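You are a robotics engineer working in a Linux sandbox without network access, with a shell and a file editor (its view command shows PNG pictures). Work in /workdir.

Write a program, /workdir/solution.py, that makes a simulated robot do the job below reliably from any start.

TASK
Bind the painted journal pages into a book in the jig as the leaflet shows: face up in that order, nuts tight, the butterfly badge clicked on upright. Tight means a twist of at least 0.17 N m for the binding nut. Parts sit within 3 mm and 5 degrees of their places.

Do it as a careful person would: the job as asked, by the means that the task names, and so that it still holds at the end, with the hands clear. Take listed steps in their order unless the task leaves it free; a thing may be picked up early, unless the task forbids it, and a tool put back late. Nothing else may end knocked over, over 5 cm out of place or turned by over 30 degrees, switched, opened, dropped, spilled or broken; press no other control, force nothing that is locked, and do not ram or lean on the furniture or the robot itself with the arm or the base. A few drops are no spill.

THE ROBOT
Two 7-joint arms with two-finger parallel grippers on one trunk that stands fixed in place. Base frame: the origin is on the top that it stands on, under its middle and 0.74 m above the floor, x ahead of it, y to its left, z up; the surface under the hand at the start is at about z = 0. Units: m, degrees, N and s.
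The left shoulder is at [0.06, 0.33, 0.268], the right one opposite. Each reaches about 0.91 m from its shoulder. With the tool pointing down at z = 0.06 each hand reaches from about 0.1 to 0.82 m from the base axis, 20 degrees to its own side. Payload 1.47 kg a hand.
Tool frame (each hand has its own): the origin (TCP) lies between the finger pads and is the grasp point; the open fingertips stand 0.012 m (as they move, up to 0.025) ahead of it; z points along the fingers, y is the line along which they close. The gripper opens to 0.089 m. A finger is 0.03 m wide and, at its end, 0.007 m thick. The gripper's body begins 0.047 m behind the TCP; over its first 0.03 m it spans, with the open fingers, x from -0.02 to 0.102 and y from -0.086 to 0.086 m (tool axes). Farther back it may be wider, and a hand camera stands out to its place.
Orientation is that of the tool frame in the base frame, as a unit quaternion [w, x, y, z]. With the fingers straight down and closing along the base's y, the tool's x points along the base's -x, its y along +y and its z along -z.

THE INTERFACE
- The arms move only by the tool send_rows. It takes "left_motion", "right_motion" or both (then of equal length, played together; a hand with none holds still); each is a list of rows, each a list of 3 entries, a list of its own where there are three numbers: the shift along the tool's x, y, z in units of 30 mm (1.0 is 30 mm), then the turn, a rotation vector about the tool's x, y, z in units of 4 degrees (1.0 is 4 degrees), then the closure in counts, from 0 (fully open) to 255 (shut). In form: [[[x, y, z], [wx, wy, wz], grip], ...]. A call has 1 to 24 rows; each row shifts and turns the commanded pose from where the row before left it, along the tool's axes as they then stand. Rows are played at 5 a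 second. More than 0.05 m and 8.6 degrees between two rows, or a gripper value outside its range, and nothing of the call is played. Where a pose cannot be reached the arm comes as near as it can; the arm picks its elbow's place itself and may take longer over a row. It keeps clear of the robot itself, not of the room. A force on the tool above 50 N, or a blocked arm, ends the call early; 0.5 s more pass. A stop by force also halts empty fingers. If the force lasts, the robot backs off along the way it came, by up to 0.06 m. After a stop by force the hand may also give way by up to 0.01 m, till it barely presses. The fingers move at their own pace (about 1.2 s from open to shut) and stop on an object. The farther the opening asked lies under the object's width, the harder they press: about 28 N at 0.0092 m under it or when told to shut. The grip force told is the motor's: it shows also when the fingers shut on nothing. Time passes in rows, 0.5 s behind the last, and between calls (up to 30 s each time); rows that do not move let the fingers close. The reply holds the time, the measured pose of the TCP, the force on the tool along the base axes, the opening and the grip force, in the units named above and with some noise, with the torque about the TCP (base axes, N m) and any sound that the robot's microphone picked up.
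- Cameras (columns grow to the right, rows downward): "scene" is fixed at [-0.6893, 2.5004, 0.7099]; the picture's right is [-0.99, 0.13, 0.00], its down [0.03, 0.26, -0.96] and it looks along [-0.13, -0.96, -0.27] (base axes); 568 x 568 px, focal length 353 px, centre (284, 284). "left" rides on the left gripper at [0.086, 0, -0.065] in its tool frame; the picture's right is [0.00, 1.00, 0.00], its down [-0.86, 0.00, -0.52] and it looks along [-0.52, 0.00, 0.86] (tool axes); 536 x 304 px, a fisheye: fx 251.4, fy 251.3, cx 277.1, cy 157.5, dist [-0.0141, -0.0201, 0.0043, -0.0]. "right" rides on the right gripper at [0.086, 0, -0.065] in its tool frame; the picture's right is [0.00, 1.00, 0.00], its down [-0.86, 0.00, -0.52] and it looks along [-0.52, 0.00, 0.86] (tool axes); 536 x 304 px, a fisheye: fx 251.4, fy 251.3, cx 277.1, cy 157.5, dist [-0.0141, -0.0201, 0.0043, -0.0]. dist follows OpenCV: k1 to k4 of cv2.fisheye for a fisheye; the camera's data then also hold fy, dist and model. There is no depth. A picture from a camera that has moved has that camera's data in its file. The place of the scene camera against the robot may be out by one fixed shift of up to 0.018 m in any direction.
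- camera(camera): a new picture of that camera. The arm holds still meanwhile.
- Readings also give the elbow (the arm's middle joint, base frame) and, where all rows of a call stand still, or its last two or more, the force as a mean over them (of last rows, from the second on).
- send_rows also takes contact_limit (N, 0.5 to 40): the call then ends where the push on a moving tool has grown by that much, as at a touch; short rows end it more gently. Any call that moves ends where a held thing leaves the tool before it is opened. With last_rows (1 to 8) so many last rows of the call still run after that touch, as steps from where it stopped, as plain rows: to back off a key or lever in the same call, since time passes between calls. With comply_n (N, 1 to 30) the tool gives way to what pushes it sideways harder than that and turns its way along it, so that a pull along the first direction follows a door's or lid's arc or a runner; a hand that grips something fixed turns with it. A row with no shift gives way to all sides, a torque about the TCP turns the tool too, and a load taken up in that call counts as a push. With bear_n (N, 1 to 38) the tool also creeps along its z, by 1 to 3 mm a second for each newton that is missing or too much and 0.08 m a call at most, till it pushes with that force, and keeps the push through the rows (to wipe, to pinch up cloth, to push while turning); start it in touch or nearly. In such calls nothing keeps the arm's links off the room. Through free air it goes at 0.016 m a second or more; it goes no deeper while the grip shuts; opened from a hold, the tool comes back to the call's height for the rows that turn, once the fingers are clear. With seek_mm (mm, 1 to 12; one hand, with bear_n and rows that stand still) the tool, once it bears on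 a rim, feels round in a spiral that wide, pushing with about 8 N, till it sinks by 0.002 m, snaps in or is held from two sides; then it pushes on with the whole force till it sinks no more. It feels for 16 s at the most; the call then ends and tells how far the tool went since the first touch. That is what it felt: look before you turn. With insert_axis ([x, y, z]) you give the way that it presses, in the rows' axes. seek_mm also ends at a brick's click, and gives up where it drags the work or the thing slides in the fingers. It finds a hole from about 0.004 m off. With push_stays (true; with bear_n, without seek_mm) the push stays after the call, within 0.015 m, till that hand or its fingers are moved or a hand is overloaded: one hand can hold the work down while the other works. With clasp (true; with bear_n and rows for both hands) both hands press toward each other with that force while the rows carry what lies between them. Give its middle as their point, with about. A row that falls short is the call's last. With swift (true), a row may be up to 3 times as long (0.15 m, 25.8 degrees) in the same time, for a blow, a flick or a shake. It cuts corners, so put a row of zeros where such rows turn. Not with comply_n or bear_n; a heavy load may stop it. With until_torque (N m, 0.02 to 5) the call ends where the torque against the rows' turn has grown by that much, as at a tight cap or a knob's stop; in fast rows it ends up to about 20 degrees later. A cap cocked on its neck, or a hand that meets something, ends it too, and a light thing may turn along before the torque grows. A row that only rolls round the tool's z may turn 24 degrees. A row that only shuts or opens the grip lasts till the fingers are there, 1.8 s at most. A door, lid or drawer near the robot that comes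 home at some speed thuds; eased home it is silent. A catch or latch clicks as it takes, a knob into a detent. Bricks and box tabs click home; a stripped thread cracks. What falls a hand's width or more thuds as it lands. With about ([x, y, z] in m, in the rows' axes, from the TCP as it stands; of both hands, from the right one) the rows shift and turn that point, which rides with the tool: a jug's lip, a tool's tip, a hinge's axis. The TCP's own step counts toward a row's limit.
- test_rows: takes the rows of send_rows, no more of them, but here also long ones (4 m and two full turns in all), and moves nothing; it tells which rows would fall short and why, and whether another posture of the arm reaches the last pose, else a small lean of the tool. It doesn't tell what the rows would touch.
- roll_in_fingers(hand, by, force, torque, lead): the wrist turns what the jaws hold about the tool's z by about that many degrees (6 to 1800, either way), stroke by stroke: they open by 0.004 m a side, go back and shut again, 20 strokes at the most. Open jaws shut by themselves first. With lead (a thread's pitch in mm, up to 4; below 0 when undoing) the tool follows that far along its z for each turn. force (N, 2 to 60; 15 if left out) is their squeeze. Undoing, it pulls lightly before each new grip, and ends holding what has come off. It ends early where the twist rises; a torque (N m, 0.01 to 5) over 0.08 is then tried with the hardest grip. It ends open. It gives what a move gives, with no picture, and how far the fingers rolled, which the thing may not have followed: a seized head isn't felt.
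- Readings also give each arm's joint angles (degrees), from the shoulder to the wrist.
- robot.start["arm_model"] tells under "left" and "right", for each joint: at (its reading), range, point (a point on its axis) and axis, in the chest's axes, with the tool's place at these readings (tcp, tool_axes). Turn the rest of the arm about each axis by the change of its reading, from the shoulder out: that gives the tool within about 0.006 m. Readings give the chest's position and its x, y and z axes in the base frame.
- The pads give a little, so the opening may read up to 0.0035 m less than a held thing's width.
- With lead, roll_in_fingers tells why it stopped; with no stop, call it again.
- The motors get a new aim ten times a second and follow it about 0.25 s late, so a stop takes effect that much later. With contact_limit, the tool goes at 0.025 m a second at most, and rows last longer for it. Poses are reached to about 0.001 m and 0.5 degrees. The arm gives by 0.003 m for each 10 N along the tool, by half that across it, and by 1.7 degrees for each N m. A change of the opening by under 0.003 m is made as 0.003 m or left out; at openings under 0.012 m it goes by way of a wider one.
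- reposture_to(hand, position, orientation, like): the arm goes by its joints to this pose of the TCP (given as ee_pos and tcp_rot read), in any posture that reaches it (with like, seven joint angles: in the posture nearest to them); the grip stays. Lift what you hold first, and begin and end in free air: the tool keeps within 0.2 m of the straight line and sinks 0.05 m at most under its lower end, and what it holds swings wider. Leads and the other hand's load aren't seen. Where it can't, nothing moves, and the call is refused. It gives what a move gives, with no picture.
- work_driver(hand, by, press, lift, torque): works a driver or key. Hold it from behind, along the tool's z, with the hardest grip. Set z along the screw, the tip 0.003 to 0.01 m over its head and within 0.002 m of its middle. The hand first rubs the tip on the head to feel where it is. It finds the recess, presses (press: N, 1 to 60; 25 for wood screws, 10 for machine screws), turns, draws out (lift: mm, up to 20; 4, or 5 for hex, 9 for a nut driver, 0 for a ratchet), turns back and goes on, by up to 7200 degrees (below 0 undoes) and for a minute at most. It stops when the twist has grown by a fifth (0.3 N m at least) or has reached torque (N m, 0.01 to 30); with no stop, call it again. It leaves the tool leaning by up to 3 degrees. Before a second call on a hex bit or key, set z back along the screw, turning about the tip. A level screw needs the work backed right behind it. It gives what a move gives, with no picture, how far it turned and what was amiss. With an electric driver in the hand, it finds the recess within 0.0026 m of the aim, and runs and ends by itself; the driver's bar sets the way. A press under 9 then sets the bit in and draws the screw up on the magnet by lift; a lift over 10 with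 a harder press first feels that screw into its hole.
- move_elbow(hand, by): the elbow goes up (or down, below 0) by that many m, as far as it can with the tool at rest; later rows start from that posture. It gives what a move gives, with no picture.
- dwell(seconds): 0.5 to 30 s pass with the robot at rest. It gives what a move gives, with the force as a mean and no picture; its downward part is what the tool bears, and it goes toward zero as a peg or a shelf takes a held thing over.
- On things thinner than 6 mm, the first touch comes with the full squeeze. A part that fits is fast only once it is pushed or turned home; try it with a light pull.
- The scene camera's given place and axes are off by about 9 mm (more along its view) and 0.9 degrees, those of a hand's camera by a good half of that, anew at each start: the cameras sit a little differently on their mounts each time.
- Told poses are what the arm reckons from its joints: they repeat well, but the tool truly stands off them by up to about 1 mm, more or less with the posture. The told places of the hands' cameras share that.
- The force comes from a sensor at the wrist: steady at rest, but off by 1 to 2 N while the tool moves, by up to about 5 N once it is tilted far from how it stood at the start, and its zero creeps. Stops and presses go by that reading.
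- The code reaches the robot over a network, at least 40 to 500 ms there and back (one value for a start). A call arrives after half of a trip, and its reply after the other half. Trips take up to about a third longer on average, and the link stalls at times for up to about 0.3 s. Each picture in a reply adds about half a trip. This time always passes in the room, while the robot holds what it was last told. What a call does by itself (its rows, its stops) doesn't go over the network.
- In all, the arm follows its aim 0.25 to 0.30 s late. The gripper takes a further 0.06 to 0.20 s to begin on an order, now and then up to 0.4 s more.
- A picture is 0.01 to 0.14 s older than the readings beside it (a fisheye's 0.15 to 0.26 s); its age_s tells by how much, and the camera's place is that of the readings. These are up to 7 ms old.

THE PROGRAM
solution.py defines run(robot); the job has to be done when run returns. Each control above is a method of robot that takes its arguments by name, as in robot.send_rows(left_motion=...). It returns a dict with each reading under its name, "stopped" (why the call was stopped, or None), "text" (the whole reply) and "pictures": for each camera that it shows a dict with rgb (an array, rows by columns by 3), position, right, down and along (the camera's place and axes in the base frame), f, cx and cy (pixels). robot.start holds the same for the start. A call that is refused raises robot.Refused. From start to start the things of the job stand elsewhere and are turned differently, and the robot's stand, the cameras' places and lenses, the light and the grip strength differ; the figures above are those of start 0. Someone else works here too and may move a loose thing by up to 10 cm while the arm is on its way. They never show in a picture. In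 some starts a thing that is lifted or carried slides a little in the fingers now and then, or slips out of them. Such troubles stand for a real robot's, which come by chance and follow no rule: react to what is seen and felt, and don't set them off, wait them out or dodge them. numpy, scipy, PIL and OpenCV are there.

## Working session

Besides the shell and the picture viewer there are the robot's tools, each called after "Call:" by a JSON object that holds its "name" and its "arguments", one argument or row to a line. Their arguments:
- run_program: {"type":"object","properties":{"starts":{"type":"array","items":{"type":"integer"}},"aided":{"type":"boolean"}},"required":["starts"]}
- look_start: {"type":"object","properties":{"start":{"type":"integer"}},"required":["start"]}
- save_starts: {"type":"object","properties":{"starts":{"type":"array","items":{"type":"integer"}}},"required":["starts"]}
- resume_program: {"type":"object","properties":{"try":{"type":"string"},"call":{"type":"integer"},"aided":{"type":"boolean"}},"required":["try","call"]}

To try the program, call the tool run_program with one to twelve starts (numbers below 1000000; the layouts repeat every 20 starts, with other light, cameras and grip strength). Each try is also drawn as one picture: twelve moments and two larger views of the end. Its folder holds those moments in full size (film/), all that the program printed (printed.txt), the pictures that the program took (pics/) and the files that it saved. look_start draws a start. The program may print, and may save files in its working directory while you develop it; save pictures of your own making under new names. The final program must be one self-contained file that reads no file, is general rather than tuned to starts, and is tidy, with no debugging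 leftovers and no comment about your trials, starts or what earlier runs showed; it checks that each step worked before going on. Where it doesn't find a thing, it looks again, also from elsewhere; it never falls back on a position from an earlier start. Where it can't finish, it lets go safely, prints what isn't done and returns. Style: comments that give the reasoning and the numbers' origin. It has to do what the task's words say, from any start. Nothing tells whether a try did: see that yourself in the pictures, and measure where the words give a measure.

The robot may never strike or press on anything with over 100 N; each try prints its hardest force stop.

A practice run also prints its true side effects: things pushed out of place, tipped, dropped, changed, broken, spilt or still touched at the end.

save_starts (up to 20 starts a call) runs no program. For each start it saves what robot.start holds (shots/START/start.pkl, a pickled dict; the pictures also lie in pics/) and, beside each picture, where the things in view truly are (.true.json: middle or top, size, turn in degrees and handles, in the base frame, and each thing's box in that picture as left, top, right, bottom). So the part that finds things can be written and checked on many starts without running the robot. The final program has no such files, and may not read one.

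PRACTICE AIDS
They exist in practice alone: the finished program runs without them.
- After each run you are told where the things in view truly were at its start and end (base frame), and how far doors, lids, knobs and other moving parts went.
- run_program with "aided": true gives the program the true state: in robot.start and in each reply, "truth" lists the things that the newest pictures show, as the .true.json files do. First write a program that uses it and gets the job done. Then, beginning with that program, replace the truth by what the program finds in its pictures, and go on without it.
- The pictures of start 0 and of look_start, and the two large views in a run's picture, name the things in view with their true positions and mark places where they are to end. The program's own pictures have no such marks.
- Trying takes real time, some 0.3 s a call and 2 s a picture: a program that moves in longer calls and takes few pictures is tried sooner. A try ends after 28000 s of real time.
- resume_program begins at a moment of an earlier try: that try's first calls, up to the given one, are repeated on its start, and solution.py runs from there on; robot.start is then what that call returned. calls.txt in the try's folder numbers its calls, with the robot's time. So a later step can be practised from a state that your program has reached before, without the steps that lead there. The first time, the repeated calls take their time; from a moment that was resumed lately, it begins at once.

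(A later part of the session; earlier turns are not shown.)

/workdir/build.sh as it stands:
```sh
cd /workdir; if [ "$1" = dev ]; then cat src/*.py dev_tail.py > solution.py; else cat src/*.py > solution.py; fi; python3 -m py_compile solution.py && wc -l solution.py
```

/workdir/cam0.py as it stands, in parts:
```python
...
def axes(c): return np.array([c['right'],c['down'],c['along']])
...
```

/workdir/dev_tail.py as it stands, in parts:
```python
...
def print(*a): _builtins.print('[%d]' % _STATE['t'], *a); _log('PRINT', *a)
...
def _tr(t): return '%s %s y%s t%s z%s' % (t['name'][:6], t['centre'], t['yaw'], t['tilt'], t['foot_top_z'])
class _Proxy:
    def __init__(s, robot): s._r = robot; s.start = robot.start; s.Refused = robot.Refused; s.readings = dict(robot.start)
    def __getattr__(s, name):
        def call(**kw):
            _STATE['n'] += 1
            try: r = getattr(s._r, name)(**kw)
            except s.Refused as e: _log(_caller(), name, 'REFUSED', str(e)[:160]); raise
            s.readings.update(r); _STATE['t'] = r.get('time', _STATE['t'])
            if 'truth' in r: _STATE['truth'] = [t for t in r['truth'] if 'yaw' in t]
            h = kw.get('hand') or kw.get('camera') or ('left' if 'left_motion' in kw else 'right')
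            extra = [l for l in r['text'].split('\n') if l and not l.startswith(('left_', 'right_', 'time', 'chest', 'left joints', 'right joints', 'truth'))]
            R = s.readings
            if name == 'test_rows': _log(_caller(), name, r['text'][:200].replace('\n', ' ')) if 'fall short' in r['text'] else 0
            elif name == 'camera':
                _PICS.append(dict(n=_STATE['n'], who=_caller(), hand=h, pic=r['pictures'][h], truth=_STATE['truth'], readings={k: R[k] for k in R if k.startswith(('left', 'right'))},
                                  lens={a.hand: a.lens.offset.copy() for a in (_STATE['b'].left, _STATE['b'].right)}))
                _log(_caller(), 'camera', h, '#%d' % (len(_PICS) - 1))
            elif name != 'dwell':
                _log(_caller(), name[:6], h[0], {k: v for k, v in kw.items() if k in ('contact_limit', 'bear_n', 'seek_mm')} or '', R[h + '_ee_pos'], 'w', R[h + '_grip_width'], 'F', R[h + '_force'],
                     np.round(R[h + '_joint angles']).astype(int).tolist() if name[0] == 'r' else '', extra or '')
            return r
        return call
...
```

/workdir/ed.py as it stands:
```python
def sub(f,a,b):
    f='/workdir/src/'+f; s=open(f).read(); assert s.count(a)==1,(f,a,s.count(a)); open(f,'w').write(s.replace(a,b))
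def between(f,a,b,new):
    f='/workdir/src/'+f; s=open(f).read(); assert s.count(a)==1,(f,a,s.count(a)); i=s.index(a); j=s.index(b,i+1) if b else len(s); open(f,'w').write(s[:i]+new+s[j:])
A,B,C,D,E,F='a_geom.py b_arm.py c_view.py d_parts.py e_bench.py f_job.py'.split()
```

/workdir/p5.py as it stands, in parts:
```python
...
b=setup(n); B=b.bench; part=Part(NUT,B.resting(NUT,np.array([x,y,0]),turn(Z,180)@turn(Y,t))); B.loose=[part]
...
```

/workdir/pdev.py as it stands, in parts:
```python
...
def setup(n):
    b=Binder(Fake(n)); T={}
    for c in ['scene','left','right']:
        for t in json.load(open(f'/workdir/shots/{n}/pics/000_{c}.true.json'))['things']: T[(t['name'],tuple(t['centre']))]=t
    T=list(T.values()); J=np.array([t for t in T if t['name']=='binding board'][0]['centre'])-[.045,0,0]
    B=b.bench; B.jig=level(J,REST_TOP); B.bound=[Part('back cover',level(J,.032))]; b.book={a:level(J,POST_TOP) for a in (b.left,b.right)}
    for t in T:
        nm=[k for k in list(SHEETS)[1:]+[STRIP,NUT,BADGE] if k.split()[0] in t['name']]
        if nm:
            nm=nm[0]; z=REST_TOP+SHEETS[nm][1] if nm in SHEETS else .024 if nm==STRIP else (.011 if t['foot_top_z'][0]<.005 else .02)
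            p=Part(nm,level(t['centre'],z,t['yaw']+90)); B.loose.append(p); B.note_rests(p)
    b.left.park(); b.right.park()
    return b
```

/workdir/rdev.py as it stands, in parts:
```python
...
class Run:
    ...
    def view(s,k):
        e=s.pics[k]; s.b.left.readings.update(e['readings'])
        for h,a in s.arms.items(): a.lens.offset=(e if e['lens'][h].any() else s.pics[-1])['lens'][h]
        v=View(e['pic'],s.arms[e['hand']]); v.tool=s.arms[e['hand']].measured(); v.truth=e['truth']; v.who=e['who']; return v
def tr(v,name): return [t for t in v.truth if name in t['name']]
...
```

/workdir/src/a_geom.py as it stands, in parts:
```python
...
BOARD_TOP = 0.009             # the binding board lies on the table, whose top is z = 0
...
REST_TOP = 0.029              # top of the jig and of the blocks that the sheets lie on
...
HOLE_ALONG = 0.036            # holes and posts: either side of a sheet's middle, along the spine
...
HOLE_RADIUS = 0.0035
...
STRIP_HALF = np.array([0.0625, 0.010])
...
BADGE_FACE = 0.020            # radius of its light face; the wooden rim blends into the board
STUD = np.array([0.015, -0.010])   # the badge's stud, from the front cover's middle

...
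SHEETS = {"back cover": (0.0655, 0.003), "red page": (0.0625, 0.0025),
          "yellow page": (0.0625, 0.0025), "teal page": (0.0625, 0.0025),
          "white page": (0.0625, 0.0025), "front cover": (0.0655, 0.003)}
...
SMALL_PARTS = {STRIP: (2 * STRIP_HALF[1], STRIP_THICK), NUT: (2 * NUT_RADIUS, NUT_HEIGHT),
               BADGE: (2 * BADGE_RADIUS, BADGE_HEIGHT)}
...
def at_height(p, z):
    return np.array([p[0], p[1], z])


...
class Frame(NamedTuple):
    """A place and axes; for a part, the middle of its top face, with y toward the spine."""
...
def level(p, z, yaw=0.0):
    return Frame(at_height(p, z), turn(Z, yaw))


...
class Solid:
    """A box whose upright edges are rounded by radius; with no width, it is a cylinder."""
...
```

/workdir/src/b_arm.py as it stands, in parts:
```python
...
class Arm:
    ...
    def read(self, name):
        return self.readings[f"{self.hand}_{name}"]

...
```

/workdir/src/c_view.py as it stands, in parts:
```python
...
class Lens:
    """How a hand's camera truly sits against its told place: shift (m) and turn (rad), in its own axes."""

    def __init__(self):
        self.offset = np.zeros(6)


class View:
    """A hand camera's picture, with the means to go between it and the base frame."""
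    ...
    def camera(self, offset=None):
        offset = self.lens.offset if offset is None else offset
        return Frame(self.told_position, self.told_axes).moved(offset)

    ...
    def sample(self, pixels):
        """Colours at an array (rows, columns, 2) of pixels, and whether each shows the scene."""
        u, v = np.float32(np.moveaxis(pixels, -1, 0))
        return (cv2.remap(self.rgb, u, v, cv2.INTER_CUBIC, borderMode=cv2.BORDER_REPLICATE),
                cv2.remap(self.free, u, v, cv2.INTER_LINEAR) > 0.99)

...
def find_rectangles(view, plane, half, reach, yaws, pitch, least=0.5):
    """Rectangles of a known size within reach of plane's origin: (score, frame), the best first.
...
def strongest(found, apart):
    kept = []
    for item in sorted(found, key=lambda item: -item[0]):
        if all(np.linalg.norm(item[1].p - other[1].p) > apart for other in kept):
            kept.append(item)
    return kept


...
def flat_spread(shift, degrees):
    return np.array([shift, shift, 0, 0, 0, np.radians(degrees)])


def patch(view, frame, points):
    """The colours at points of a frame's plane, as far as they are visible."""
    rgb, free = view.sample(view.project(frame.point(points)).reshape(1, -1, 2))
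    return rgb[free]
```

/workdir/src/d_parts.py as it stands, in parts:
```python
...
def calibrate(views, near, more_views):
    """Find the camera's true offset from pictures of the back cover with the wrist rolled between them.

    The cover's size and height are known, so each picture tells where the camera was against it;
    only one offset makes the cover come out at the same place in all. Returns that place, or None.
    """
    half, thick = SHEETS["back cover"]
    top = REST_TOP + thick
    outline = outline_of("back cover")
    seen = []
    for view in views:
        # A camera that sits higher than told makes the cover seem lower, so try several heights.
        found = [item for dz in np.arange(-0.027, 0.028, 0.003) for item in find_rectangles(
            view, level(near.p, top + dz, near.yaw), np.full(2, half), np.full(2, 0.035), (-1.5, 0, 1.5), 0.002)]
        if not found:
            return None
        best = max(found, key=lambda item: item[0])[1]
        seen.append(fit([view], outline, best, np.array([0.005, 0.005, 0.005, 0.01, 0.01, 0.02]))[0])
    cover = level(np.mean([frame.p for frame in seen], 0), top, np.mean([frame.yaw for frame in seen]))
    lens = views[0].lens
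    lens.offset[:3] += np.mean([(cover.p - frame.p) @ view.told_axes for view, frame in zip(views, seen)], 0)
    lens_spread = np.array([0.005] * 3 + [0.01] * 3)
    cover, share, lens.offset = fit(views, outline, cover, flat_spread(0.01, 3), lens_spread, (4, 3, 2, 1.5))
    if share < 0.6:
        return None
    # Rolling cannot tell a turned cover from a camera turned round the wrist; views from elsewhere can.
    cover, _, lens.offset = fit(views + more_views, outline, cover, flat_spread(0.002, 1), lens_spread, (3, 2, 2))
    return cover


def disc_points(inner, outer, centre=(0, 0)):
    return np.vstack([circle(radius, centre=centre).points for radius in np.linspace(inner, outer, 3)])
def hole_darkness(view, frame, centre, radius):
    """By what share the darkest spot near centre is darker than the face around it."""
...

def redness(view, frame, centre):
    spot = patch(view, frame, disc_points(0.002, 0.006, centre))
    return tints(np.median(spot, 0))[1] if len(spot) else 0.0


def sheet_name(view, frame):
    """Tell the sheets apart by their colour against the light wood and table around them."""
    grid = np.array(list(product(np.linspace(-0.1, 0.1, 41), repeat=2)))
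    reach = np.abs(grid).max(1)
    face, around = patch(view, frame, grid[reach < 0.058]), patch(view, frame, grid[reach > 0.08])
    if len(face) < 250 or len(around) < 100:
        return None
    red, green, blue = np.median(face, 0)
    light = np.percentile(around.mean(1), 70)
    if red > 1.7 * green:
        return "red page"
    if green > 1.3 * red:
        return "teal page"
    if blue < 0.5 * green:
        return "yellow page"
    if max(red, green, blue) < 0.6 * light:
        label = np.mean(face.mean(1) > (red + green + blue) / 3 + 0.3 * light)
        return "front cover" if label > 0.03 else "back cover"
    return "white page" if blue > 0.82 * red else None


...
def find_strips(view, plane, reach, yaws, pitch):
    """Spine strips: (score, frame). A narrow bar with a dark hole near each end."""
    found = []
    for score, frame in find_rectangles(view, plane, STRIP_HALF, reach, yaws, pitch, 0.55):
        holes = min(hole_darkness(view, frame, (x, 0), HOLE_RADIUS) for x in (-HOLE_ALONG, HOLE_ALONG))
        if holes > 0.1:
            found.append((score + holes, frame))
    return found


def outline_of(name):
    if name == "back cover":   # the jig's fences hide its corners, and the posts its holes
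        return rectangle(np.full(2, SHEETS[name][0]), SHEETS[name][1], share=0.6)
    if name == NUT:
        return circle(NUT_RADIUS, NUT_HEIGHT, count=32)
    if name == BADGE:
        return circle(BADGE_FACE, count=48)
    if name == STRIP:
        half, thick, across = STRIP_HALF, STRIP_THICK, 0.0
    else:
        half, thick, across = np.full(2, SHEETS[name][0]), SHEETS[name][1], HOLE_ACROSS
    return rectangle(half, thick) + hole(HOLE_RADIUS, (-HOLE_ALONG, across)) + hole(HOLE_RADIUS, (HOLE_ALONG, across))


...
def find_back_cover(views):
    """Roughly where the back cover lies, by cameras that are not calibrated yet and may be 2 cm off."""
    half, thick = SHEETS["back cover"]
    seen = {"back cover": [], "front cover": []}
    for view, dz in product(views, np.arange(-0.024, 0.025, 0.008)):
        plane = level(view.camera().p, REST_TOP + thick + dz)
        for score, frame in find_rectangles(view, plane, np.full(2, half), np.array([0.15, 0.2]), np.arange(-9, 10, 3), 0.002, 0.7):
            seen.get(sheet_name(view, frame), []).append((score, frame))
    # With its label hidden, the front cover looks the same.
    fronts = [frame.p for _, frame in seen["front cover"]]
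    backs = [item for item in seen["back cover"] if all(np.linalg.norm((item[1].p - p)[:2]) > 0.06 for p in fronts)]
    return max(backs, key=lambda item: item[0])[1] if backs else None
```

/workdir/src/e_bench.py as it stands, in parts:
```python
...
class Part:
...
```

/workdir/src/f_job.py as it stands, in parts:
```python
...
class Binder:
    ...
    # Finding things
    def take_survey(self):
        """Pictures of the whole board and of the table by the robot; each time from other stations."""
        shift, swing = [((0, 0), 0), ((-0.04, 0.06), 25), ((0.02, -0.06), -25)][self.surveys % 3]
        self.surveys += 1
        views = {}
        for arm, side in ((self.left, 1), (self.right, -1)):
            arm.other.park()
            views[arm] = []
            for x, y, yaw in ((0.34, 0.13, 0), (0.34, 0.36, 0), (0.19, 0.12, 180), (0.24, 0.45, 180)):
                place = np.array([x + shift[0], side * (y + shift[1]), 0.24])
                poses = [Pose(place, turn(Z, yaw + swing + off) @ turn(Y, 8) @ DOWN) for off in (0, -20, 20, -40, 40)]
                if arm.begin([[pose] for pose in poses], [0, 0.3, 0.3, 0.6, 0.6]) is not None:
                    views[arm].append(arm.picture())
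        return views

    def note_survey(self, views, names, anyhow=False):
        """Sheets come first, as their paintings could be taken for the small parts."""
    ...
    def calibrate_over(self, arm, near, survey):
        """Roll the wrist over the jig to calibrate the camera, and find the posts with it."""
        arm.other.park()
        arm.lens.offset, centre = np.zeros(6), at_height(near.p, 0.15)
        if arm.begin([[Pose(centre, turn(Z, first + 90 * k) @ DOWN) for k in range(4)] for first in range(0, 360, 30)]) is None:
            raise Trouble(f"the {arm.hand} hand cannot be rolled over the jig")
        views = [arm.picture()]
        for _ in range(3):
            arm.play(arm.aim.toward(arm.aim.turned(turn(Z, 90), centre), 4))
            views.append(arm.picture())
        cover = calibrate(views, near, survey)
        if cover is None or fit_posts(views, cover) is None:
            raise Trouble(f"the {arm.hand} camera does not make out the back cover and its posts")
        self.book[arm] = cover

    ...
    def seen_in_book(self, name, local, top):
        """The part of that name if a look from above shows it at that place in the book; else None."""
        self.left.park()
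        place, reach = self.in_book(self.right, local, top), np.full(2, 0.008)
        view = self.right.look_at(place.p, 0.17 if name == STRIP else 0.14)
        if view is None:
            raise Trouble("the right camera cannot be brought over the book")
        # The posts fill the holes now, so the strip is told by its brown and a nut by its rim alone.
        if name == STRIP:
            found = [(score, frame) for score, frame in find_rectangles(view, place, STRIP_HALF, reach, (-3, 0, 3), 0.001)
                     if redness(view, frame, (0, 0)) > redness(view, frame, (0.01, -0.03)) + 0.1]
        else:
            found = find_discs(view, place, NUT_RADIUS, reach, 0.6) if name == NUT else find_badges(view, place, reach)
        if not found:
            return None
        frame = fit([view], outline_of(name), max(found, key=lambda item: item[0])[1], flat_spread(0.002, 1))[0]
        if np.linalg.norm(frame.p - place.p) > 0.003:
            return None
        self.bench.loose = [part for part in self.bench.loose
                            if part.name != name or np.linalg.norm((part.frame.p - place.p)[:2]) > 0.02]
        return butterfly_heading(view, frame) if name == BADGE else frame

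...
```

View /workdir/view/a.png

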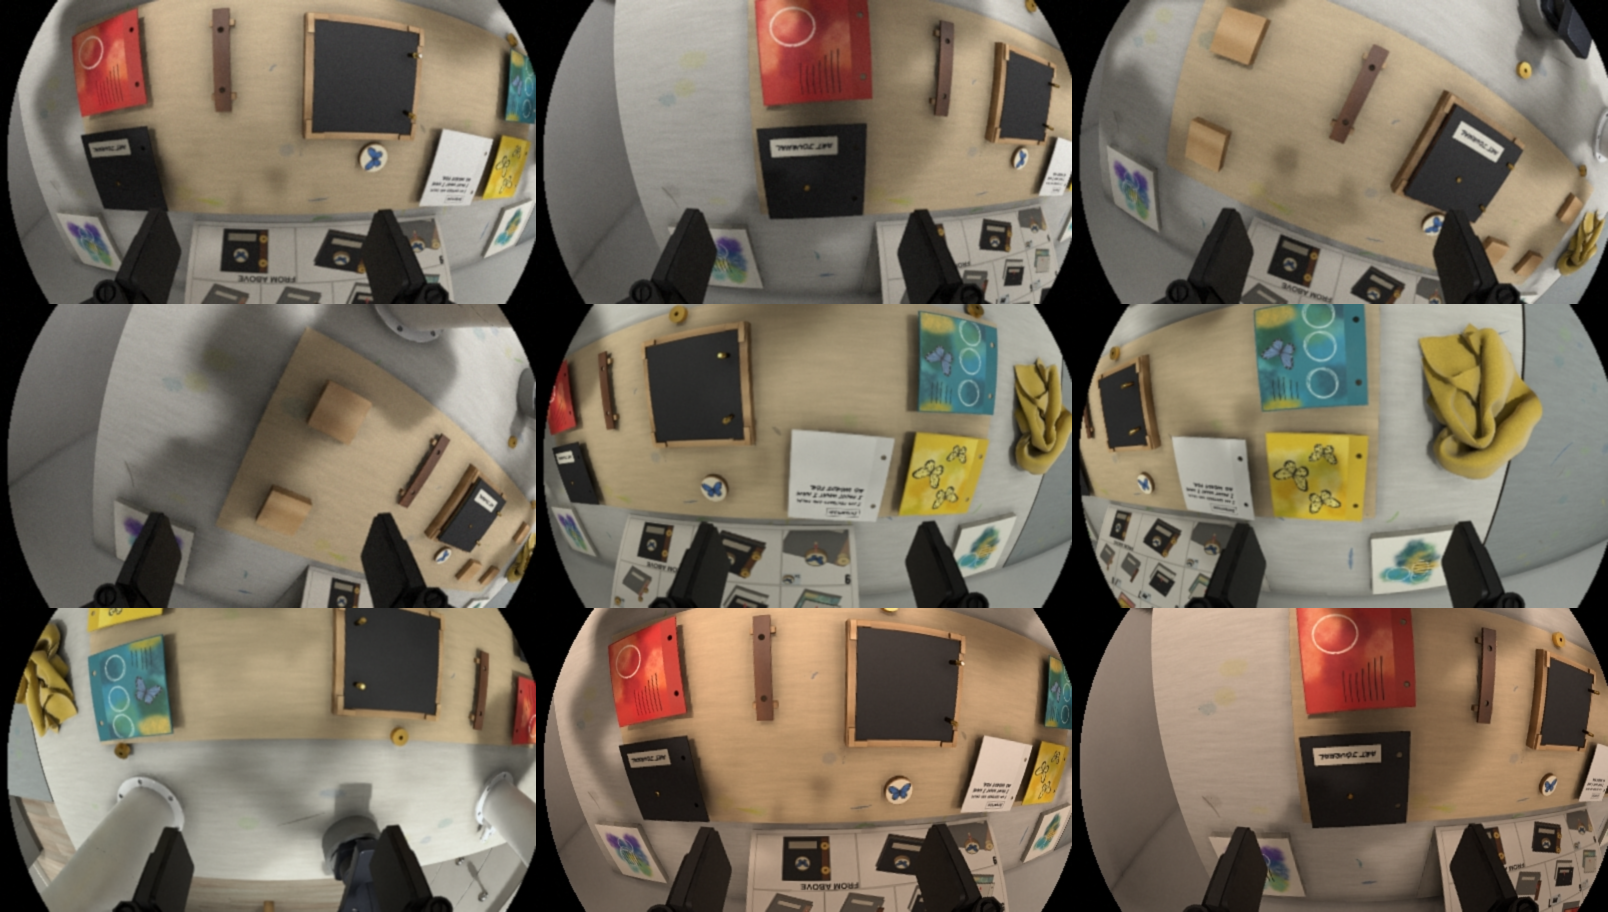

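```bash
cd /workdir && cat > r11.py <<'EOF'
from rdev import *
import os
runs=[(26,s) for s in (0,3,6,7)]+[(28,s) for s in (1,2,4,8,9,10,12,16,18,19)]
for run,s in runs:
    R=Run(run,s); J=R.b.bench.jig; V={h:[R.view(k) for k,p in enumerate(R.pics[:26]) if p['hand']==h and p['who'].startswith(('take_survey','calib'))] for h in ('left','right')}
    for h in V:
        ring=disc_points(.11,.125); ring=ring[ring[:,0]>-.09]
        wood=np.median(np.vstack([patch(v,level(J.p,BOARD_TOP),ring) for v in V[h]]),0)
        g=np.array([1.2,1,.74])/wood*wood[1]
        o='%2d %s wood %s %3d'%(s,h[0],(wood/wood[1]).round(2),wood[1])
        T={t['name']:t for v in V[h] for t in v.truth}
        for nm,pts in (('strip',np.array(list(product(np.linspace(-.025,.025,9),(-.004,0,.004))))),('white',disc_points(.01,.05)),('back',disc_points(.01,.04)),('nut',disc_points(.006,.009))):
            t=[t for n,t in T.items() if nm in n]
            if not t: continue
            t=t[0]; F=level(t['centre'],.032 if nm=='back' else t['foot_top_z'][1],t['yaw']+90)
            c=np.vstack([patch(v,F,pts) for v in V[h] if np.linalg.norm((v.camera().p-F.p)[:2])<.2]+[np.zeros((0,3))])
            if len(c): c=np.median(c,0)*g; o+=' %s %s %.2f'%(nm[0],(c/c[1]).round(2)[[0,2]],c[1]/wood[1])
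        print(o)
R=Run(28,16)
for k in range(8):
    v=R.view(k); v.lens.offset=np.zeros(6)
    for dz in np.arange(-.024,.025,.008):
        for sc,F in find_rectangles(v,level(v.camera().p,.032+dz),np.full(2,.0655),np.array([.15,.2]),np.arange(-9,10,3),.002,.6):
            if np.linalg.norm(F.p[:2]-[.286,-.02])<.04: print(k,round(dz,3),round(sc,2),F.p,sheet_name(v,F))
EOF
python3 r11.py
```

```text
 0 l wood [1.11 1.   0.83] 168 s [1.54 0.69] 0.35 w [1.08 0.89] 1.43 b [1.07 0.93] 0.30 n [1.08 0.88] 1.51
 0 r wood [1.12 1.   0.82] 175 s [1.36 0.78] 0.49 w [1.07 0.9 ] 1.45 b [1.08 0.92] 0.33
 3 l wood [1.18 1.   0.76] 101 s [1.59 0.64] 0.42 w [1.06 0.91] 1.37 b [1.08 0.93] 0.31 n [1.32 0.43] 0.88
 3 r wood [1.17 1.   0.78] 164 s [1.36 0.8 ] 0.53 w [1.08 0.9 ] 1.17 b [1.07 0.92] 0.31
 6 l wood [1.1 1.  0.8] 148 s [1.54 0.73] 0.34 w [1.09 0.9 ] 1.29 b [1.07 0.94] 0.25 n [1.34 0.43] 0.62
 6 r wood [1.1  1.   0.81] 154 s [1.43 0.75] 0.45 w [1.09 0.9 ] 1.58 b [1.07 0.93] 0.32
 7 l wood [1.22 1.   0.73] 133 s [1.51 0.73] 0.35 w [1.07 0.92] 1.44 b [1.09 0.95] 0.32 n [1.02 0.73] 1.84
 7 r wood [1.21 1.   0.74] 170 s [1.45 0.77] 0.47 b [1.1  0.93] 0.36 n [1.35 0.43] 0.69
 1 l wood [1.13 1.   0.83] 154 s [1.55 0.69] 0.44 w [1.08 0.89] 1.30 b [1.08 0.93] 0.34 n [1.35 0.46] 0.68
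 1 r wood [1.12 1.   0.83] 146 s [1.36 0.8 ] 0.52 w [1.09 0.88] 1.26 b [1.08 0.93] 0.34
 2 l wood [1.08 1.   0.85] 151 s [1.57 0.67] 0.42 w [1.07 0.89] 1.45 b [1.05 0.94] 0.33 n [1.39 0.44] 0.62
 2 r wood [1.13 1.   0.83] 172 s [1.38 0.79] 0.54 w [1.06 0.89] 1.48 b [1.07 0.93] 0.36 n [1.06 0.66] 1.47
 4 l wood [1.12 1.   0.79] 161 s [1.52 0.71] 0.42 w [1.08 0.9 ] 1.34 b [1.07 0.92] 0.30 n [1.19 0.74] 0.87
 4 r wood [1.1  1.   0.82] 154 s [1.42 0.76] 0.52 b [1.08 0.92] 0.35
 8 l wood [1.15 1.   0.81] 165 s [1.54 0.71] 0.44 w [1.07 0.89] 1.37 b [1.08 0.93] 0.31 n [1.35 0.47] 0.63
 8 r wood [1.12 1.   0.82] 145 s [1.45 0.76] 0.51 w [1.08 0.88] 1.42 b [1.08 0.92] 0.34
 9 l wood [1.15 1.   0.78] 154 s [1.52 0.74] 0.34 w [1.08 0.9 ] 1.42 b [1.07 0.92] 0.32 n [1.06 0.85] 1.57
 9 r wood [1.12 1.   0.78] 170 s [1.38 0.78] 0.46 w [1.07 0.9 ] 1.46 b [1.07 0.93] 0.35 n [1.08 0.63] 1.43
10 l wood [1.22 1.   0.76] 158 s [1.56 0.69] 0.33 w [1.09 0.9 ] 1.16 b [1.1  0.94] 0.30 n [1.31 0.46] 1.08
10 r wood [1.15 1.   0.82] 166 s [1.47 0.74] 0.45 w [1.07 0.89] 1.46 b [1.08 0.92] 0.33
12 l wood [1.16 1.   0.82] 150 s [1.51 0.73] 0.44 w [1.07 0.89] 1.38 b [1.08 0.93] 0.31
12 r wood [1.13 1.   0.81] 157 s [1.41 0.78] 0.52 b [1.08 0.94] 0.34
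16 l wood [1.12 1.   0.78] 148 s [1.58 0.66] 0.45 w [1.07 0.9 ] 1.28 b [1.08 0.93] 0.30 n [1.36 0.43] 0.66
16 r wood [1.26 1.   0.73] 143 s [1.46 0.78] 0.50 w [1.07 0.91] 1.34 b [1.09 0.92] 0.35
18 l wood [1.13 1.   0.76] 144 s [1.51 0.7 ] 0.27 w [1.08 0.9 ] 1.44 b [1.07 0.93] 0.31 n [1.07 0.6 ] 1.54
18 r wood [1.13 1.   0.8 ] 156 s [1.41 0.77] 0.50 b [1.09 0.93] 0.36 n [1.07 0.62] 1.49
19 l wood [1.12 1.   0.83] 169 s [1.53 0.73] 0.45 w [1.08 0.89] 1.39 b [1.08 0.93] 0.32 n [1.37 0.47] 0.69
19 r wood [1.12 1.   0.84] 168 s [1.42 0.78] 0.51 w [1.08 0.88] 1.43 b [1.08 0.92] 0.37
0 -0.016 0.69 [ 0.2892 -0.0278  0.016 ] back cover
0 -0.008 0.8 [ 0.2892 -0.0238  0.024 ] back cover
0 0.0 0.8 [ 0.2892 -0.0198  0.032 ] back cover
0 0.008 0.69 [ 0.2872 -0.0158  0.04  ] back cover
0 0.016 0.71 [ 0.2912 -0.0058  0.048 ] back cover
0 0.024 0.68 [0.2812 0.0002 0.056 ] front cover
2 -0.016 0.62 [ 0.286  -0.0294  0.016 ] back cover
2 -0.008 0.71 [ 0.286  -0.0254  0.024 ] back cover
2 0.0 0.7 [ 0.284  -0.0214  0.032 ] back cover
4 -0.008 0.77 [ 0.2851 -0.0117  0.024 ] back cover
4 0.0 0.81 [ 0.2851 -0.0157  0.032 ] back cover
4 0.0 0.65 [ 0.2851 -0.0297  0.032 ] front cover
4 0.008 0.76 [ 0.2831 -0.0177  0.04  ] back cover
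4 0.016 0.69 [ 0.2871 -0.0257  0.048 ] back cover
4 0.024 0.71 [ 0.2871 -0.0317  0.056 ] front cover
6 0.0 0.63 [ 0.2844 -0.022   0.032 ] back cover
```

```bash
cd /workdir && python3 - <<'EOF'
from ed import *
sub(C,'''    """How a hand's camera truly sits against its told place: shift (m) and turn (rad), in its own axes."""

    def __init__(self):
        self.offset = np.zeros(6)
''','''    """What a hand's camera gets wrong."""

    def __init__(self):
        self.reset()

    def reset(self):
        self.offset = np.zeros(6)             # from its told place: shift (m) and turn (rad), in its own axes
        self.gain = np.ones(3, np.float32)    # takes out its colour cast and that of the light
''')
sub(C,"borderMode=cv2.BORDER_REPLICATE),","borderMode=cv2.BORDER_REPLICATE) * self.lens.gain,")
sub(A,'''STUD = np''','''WOOD = np.array([1.12, 1, 0.81])   # the board's red, green and blue, where grey things look grey
STUD = np''')
sub(D,'''flat_spread(0.002, 1), lens_spread, (3, 2, 2))
''','''flat_spread(0.002, 1), lens_spread, (3, 2, 2))
    wood = np.median(np.vstack([patch(view, level(cover.p, BOARD_TOP), disc_points(0.11, 0.125)) for view in views + more_views]), 0)
    lens.gain *= WOOD * wood[1] / wood
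''')
sub(D,'''    only one offset makes the cover come out at the same place in all. Returns that place, or None.
''','''    only one offset makes the cover come out at the same place in all. Returns that place, or None.
    The board around it shows the colour cast.
''')
sub(F,'''        arm.lens.offset, centre = np.zeros(6), at_height(near.p, 0.15)
''','''        arm.lens.reset()
        centre = at_height(near.p, 0.15)
''')
between(D,'''    """Spine strips:''','''def outline_of''','''    """Spine strips: (score, frame). A narrow bar of dark brown with a darker hole near each end."""
    found = []
    for score, frame in find_rectangles(view, plane, STRIP_HALF, reach, yaws, pitch, 0.55):
        holes = min(hole_darkness(view, frame, (x, 0), HOLE_RADIUS) for x in (-HOLE_ALONG, HOLE_ALONG))
        if holes > 0.1 and is_brown(view, frame):
            found.append((score + holes, frame))
    return found


''')
between(D,'''def redness(''','''def sheet_name''','''def is_brown(view, frame):
    """The strip has 1.3 to 1.5 times as much red as green; the wood has 1.1, the covers 1, the red page over 2."""
    face = patch(view, frame, np.array(list(product(np.linspace(-0.025, 0.025, 11), (-0.004, 0, 0.004)))))
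    return len(face) > 10 and 1.2 < np.median(face[:, 0] / (face[:, 1] + 1)) < 1.75


''')
sub(F,'''            found = [(score, frame) for score, frame in find_rectangles(view, place, STRIP_HALF, reach, (-3, 0, 3), 0.001)
                     if redness(view, frame, (0, 0)) > redness(view, frame, (0.01, -0.03)) + 0.1]''',
'''            found = [item for item in find_rectangles(view, place, STRIP_HALF, reach, (-3, 0, 3), 0.001) if is_brown(view, item[1])]''')
between(D,'''    for view, dz in product(views, np.arange(-0.024''','''    # With its label hidden''','''    for view in views:
        found = [item for dz in np.arange(-0.024, 0.025, 0.008) for item in find_rectangles(
            view, level(view.camera().p, REST_TOP + thick + dz), np.full(2, half), np.array([0.15, 0.2]), np.arange(-9, 10, 3), 0.002, 0.7)]
        for score, frame in strongest(found, 0.07):
            seen.get(sheet_name(view, frame), []).append((score, frame))
''')
EOF
python3 - <<'EOF'
s=open('/workdir/dev_tail.py').read()
s=s.replace("lens={a.hand: a.lens.offset.copy() for","gain={a.hand: a.lens.gain.copy() for a in (_STATE['b'].left, _STATE['b'].right)}, bench=_dump(_STATE['b'].bench), lens={a.hand: a.lens.offset.copy() for")
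s=s.replace("class _Proxy:","def _dump(B): return dict(loose=[(p.name, tuple(p.frame), p.score) for p in B.loose], bound=[(p.name, tuple(p.frame)) for p in B.bound], rests=[(r.centre, r.half, r.R) for r in B.rests])\nclass _Proxy:")
s=s.replace("if name[0] == 'r' else ''","if name[0] == 'r' or 'short' in r['text'] else ''")
open('/workdir/dev_tail.py','w').write(s)
s=open('/workdir/rdev.py').read()
s=s.replace("        v=View(e['pic']","""        if 'gain' in e:
            for h,a in s.arms.items(): a.lens.gain=(e if e['lens'][h].any() else s.pics[-1])['gain'][h]
            B=s.b.bench; d=e['bench']
            if d['bound']: B.loose=[Part(n,Frame(*f),sc) for n,f,sc in d['loose']]; B.bound=[Part(n,Frame(*f)) for n,f in d['bound']]; B.rests=[Solid(*r) for r in d['rests']]
        v=View(e['pic']""")
open('/workdir/rdev.py','w').write(s)
EOF
cat > r12.py <<'EOF'
from rdev import *
# replay of the finding on saved surveys
runs=[(int(a.split(':')[0]),int(a.split(':')[1])) for a in sys.argv[1:]]
for run,s in runs:
    R=Run(run,s); b=R.b; B=b.bench
    ks=[k for k,p in enumerate(R.pics) if p['who'].startswith('take_survey')][:8]; kc=[k for k,p in enumerate(R.pics) if p['who'].startswith('calib')][:8]
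    V={a:[R.view(k) for k in ks if R.pics[k]['hand']==a.hand] for a in (b.left,b.right)}; C={a:[R.view(k) for k in kc if R.pics[k]['hand']==a.hand] for a in (b.left,b.right)}
    T={(t['name'],tuple(t['centre'])):t for a in V for v in V[a] for t in v.truth}; J=B.jig.p
    for a in V: a.lens.reset()
    near=find_back_cover(V[b.left]+V[b.right]); o='%d:%d near %s'%(run,s,None if near is None else (near.p-J).round(3))
    for a in V: c=calibrate(C[a],near,V[a]); o+=' gain %s'%a.lens.gain.round(2)
    B.loose=[]; B.rests=[]; B.bound=B.bound[:1]; b.note_survey(V,[*list(SHEETS)[1:],*SMALL_PARTS])
    for p in B.loose:
        d=min(np.linalg.norm(np.array(t['centre'][:2])-p.frame.p[:2]) for t in T.values() if p.name.split()[0] in t['name'])
        o+=' %s%.0f'%(p.name[:2],d*1000)
    print(o,len(B.loose),flush=True)
EOF
(python3 r12.py 28:16 28:8 28:1 28:2 28:4 26:0 26:3 > o1.txt 2>&1 & python3 r12.py 28:9 28:10 28:12 28:18 28:19 26:6 26:7 > o2.txt 2>&1; wait); cat o1.txt o2.txt
```

```text
28:16 near [-0.     0.004  0.003] gain [1.   1.   1.04] gain [0.89 1.   1.1 ] re2 ye1 te1 wh3 fr1 sp4 nu1 nu6 ba3 9
28:8 near [-0.006 -0.002 -0.005] gain [0.98 1.   1.  ] gain [0.99 1.   0.99] re1 ye1 te1 wh1 fr1 sp2 nu2 nu4 ba1 9
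28:1 near [ 0.006 -0.004 -0.005] gain [0.99 1.   0.97] gain [1.   1.   0.98] re2 ye2 te1 wh1 fr1 sp1 nu1 nu0 ba1 9
28:2 near [ 0.006  0.003 -0.013] gain [1.03 1.   0.95] gain [0.99 1.   0.96] re1 ye0 te2 wh3 fr1 sp1 nu0 nu1 ba1 9
28:4 near [-0.006 -0.005  0.003] gain [1.   1.   1.02] gain [1.02 1.   0.98] re2 ye1 te2 wh1 fr1 sp2 nu1 nu1 ba1 9
26:0 near [ 0.001  0.002 -0.013] gain [1.02 1.   0.96] gain [1.01 1.   0.98] re1 ye1 te0 wh2 fr1 sp1 nu1 nu1 ba1 9
26:3 near [-0.001 -0.004 -0.005] gain [0.95 1.   1.06] gain [0.96 1.   1.04] re1 ye2 te1 wh1 fr0 sp1 nu0 nu0 ba1 9
28:9 near [ 0.008 -0.001  0.003] gain [0.99 1.   1.05] gain [1.01 1.   1.03] re1 ye2 te2 wh0 fr1 sp2 nu1 nu6 ba1 9
28:10 near [ 0.008  0.003 -0.005] gain [0.92 1.   1.05] gain [0.98 1.   0.97] re1 ye2 te1 wh1 fr1 sp1 nu1 nu1 ba0 9
28:12 near [ 0.007 -0.009 -0.021] gain [0.97 1.   0.99] gain [0.99 1.   0.99] re1 ye1 te1 wh1 fr1 sp1 nu0 nu2 ba0 9
28:18 near [-0.011 -0.    -0.013] gain [1.   1.   1.06] gain [0.99 1.   1.  ] re1 ye1 te0 wh0 fr1 sp2 nu1 nu1 nu26 ba1 10
28:19 near [ 0.002 -0.002 -0.005] gain [1.   1.   0.97] gain [1.   1.   0.96] re1 ye1 te2 wh1 fr2 sp1 nu2 nu4 ba1 9
26:6 near [-0.002 -0.006  0.003] gain [1.03 1.   1.  ] gain [1.02 1.   0.99] re2 ye2 te1 wh2 fr1 sp2 nu0 nu3 ba1 9
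26:7 near [-0.009  0.006 -0.005] gain [0.92 1.   1.09] gain [0.92 1.   1.09] re3 ye1 te1 wh0 fr2 sp1 nu1 nu1 ba1 9
```

```bash
cd /workdir && sh build.sh dev
```

```text
1900 solution.py
```

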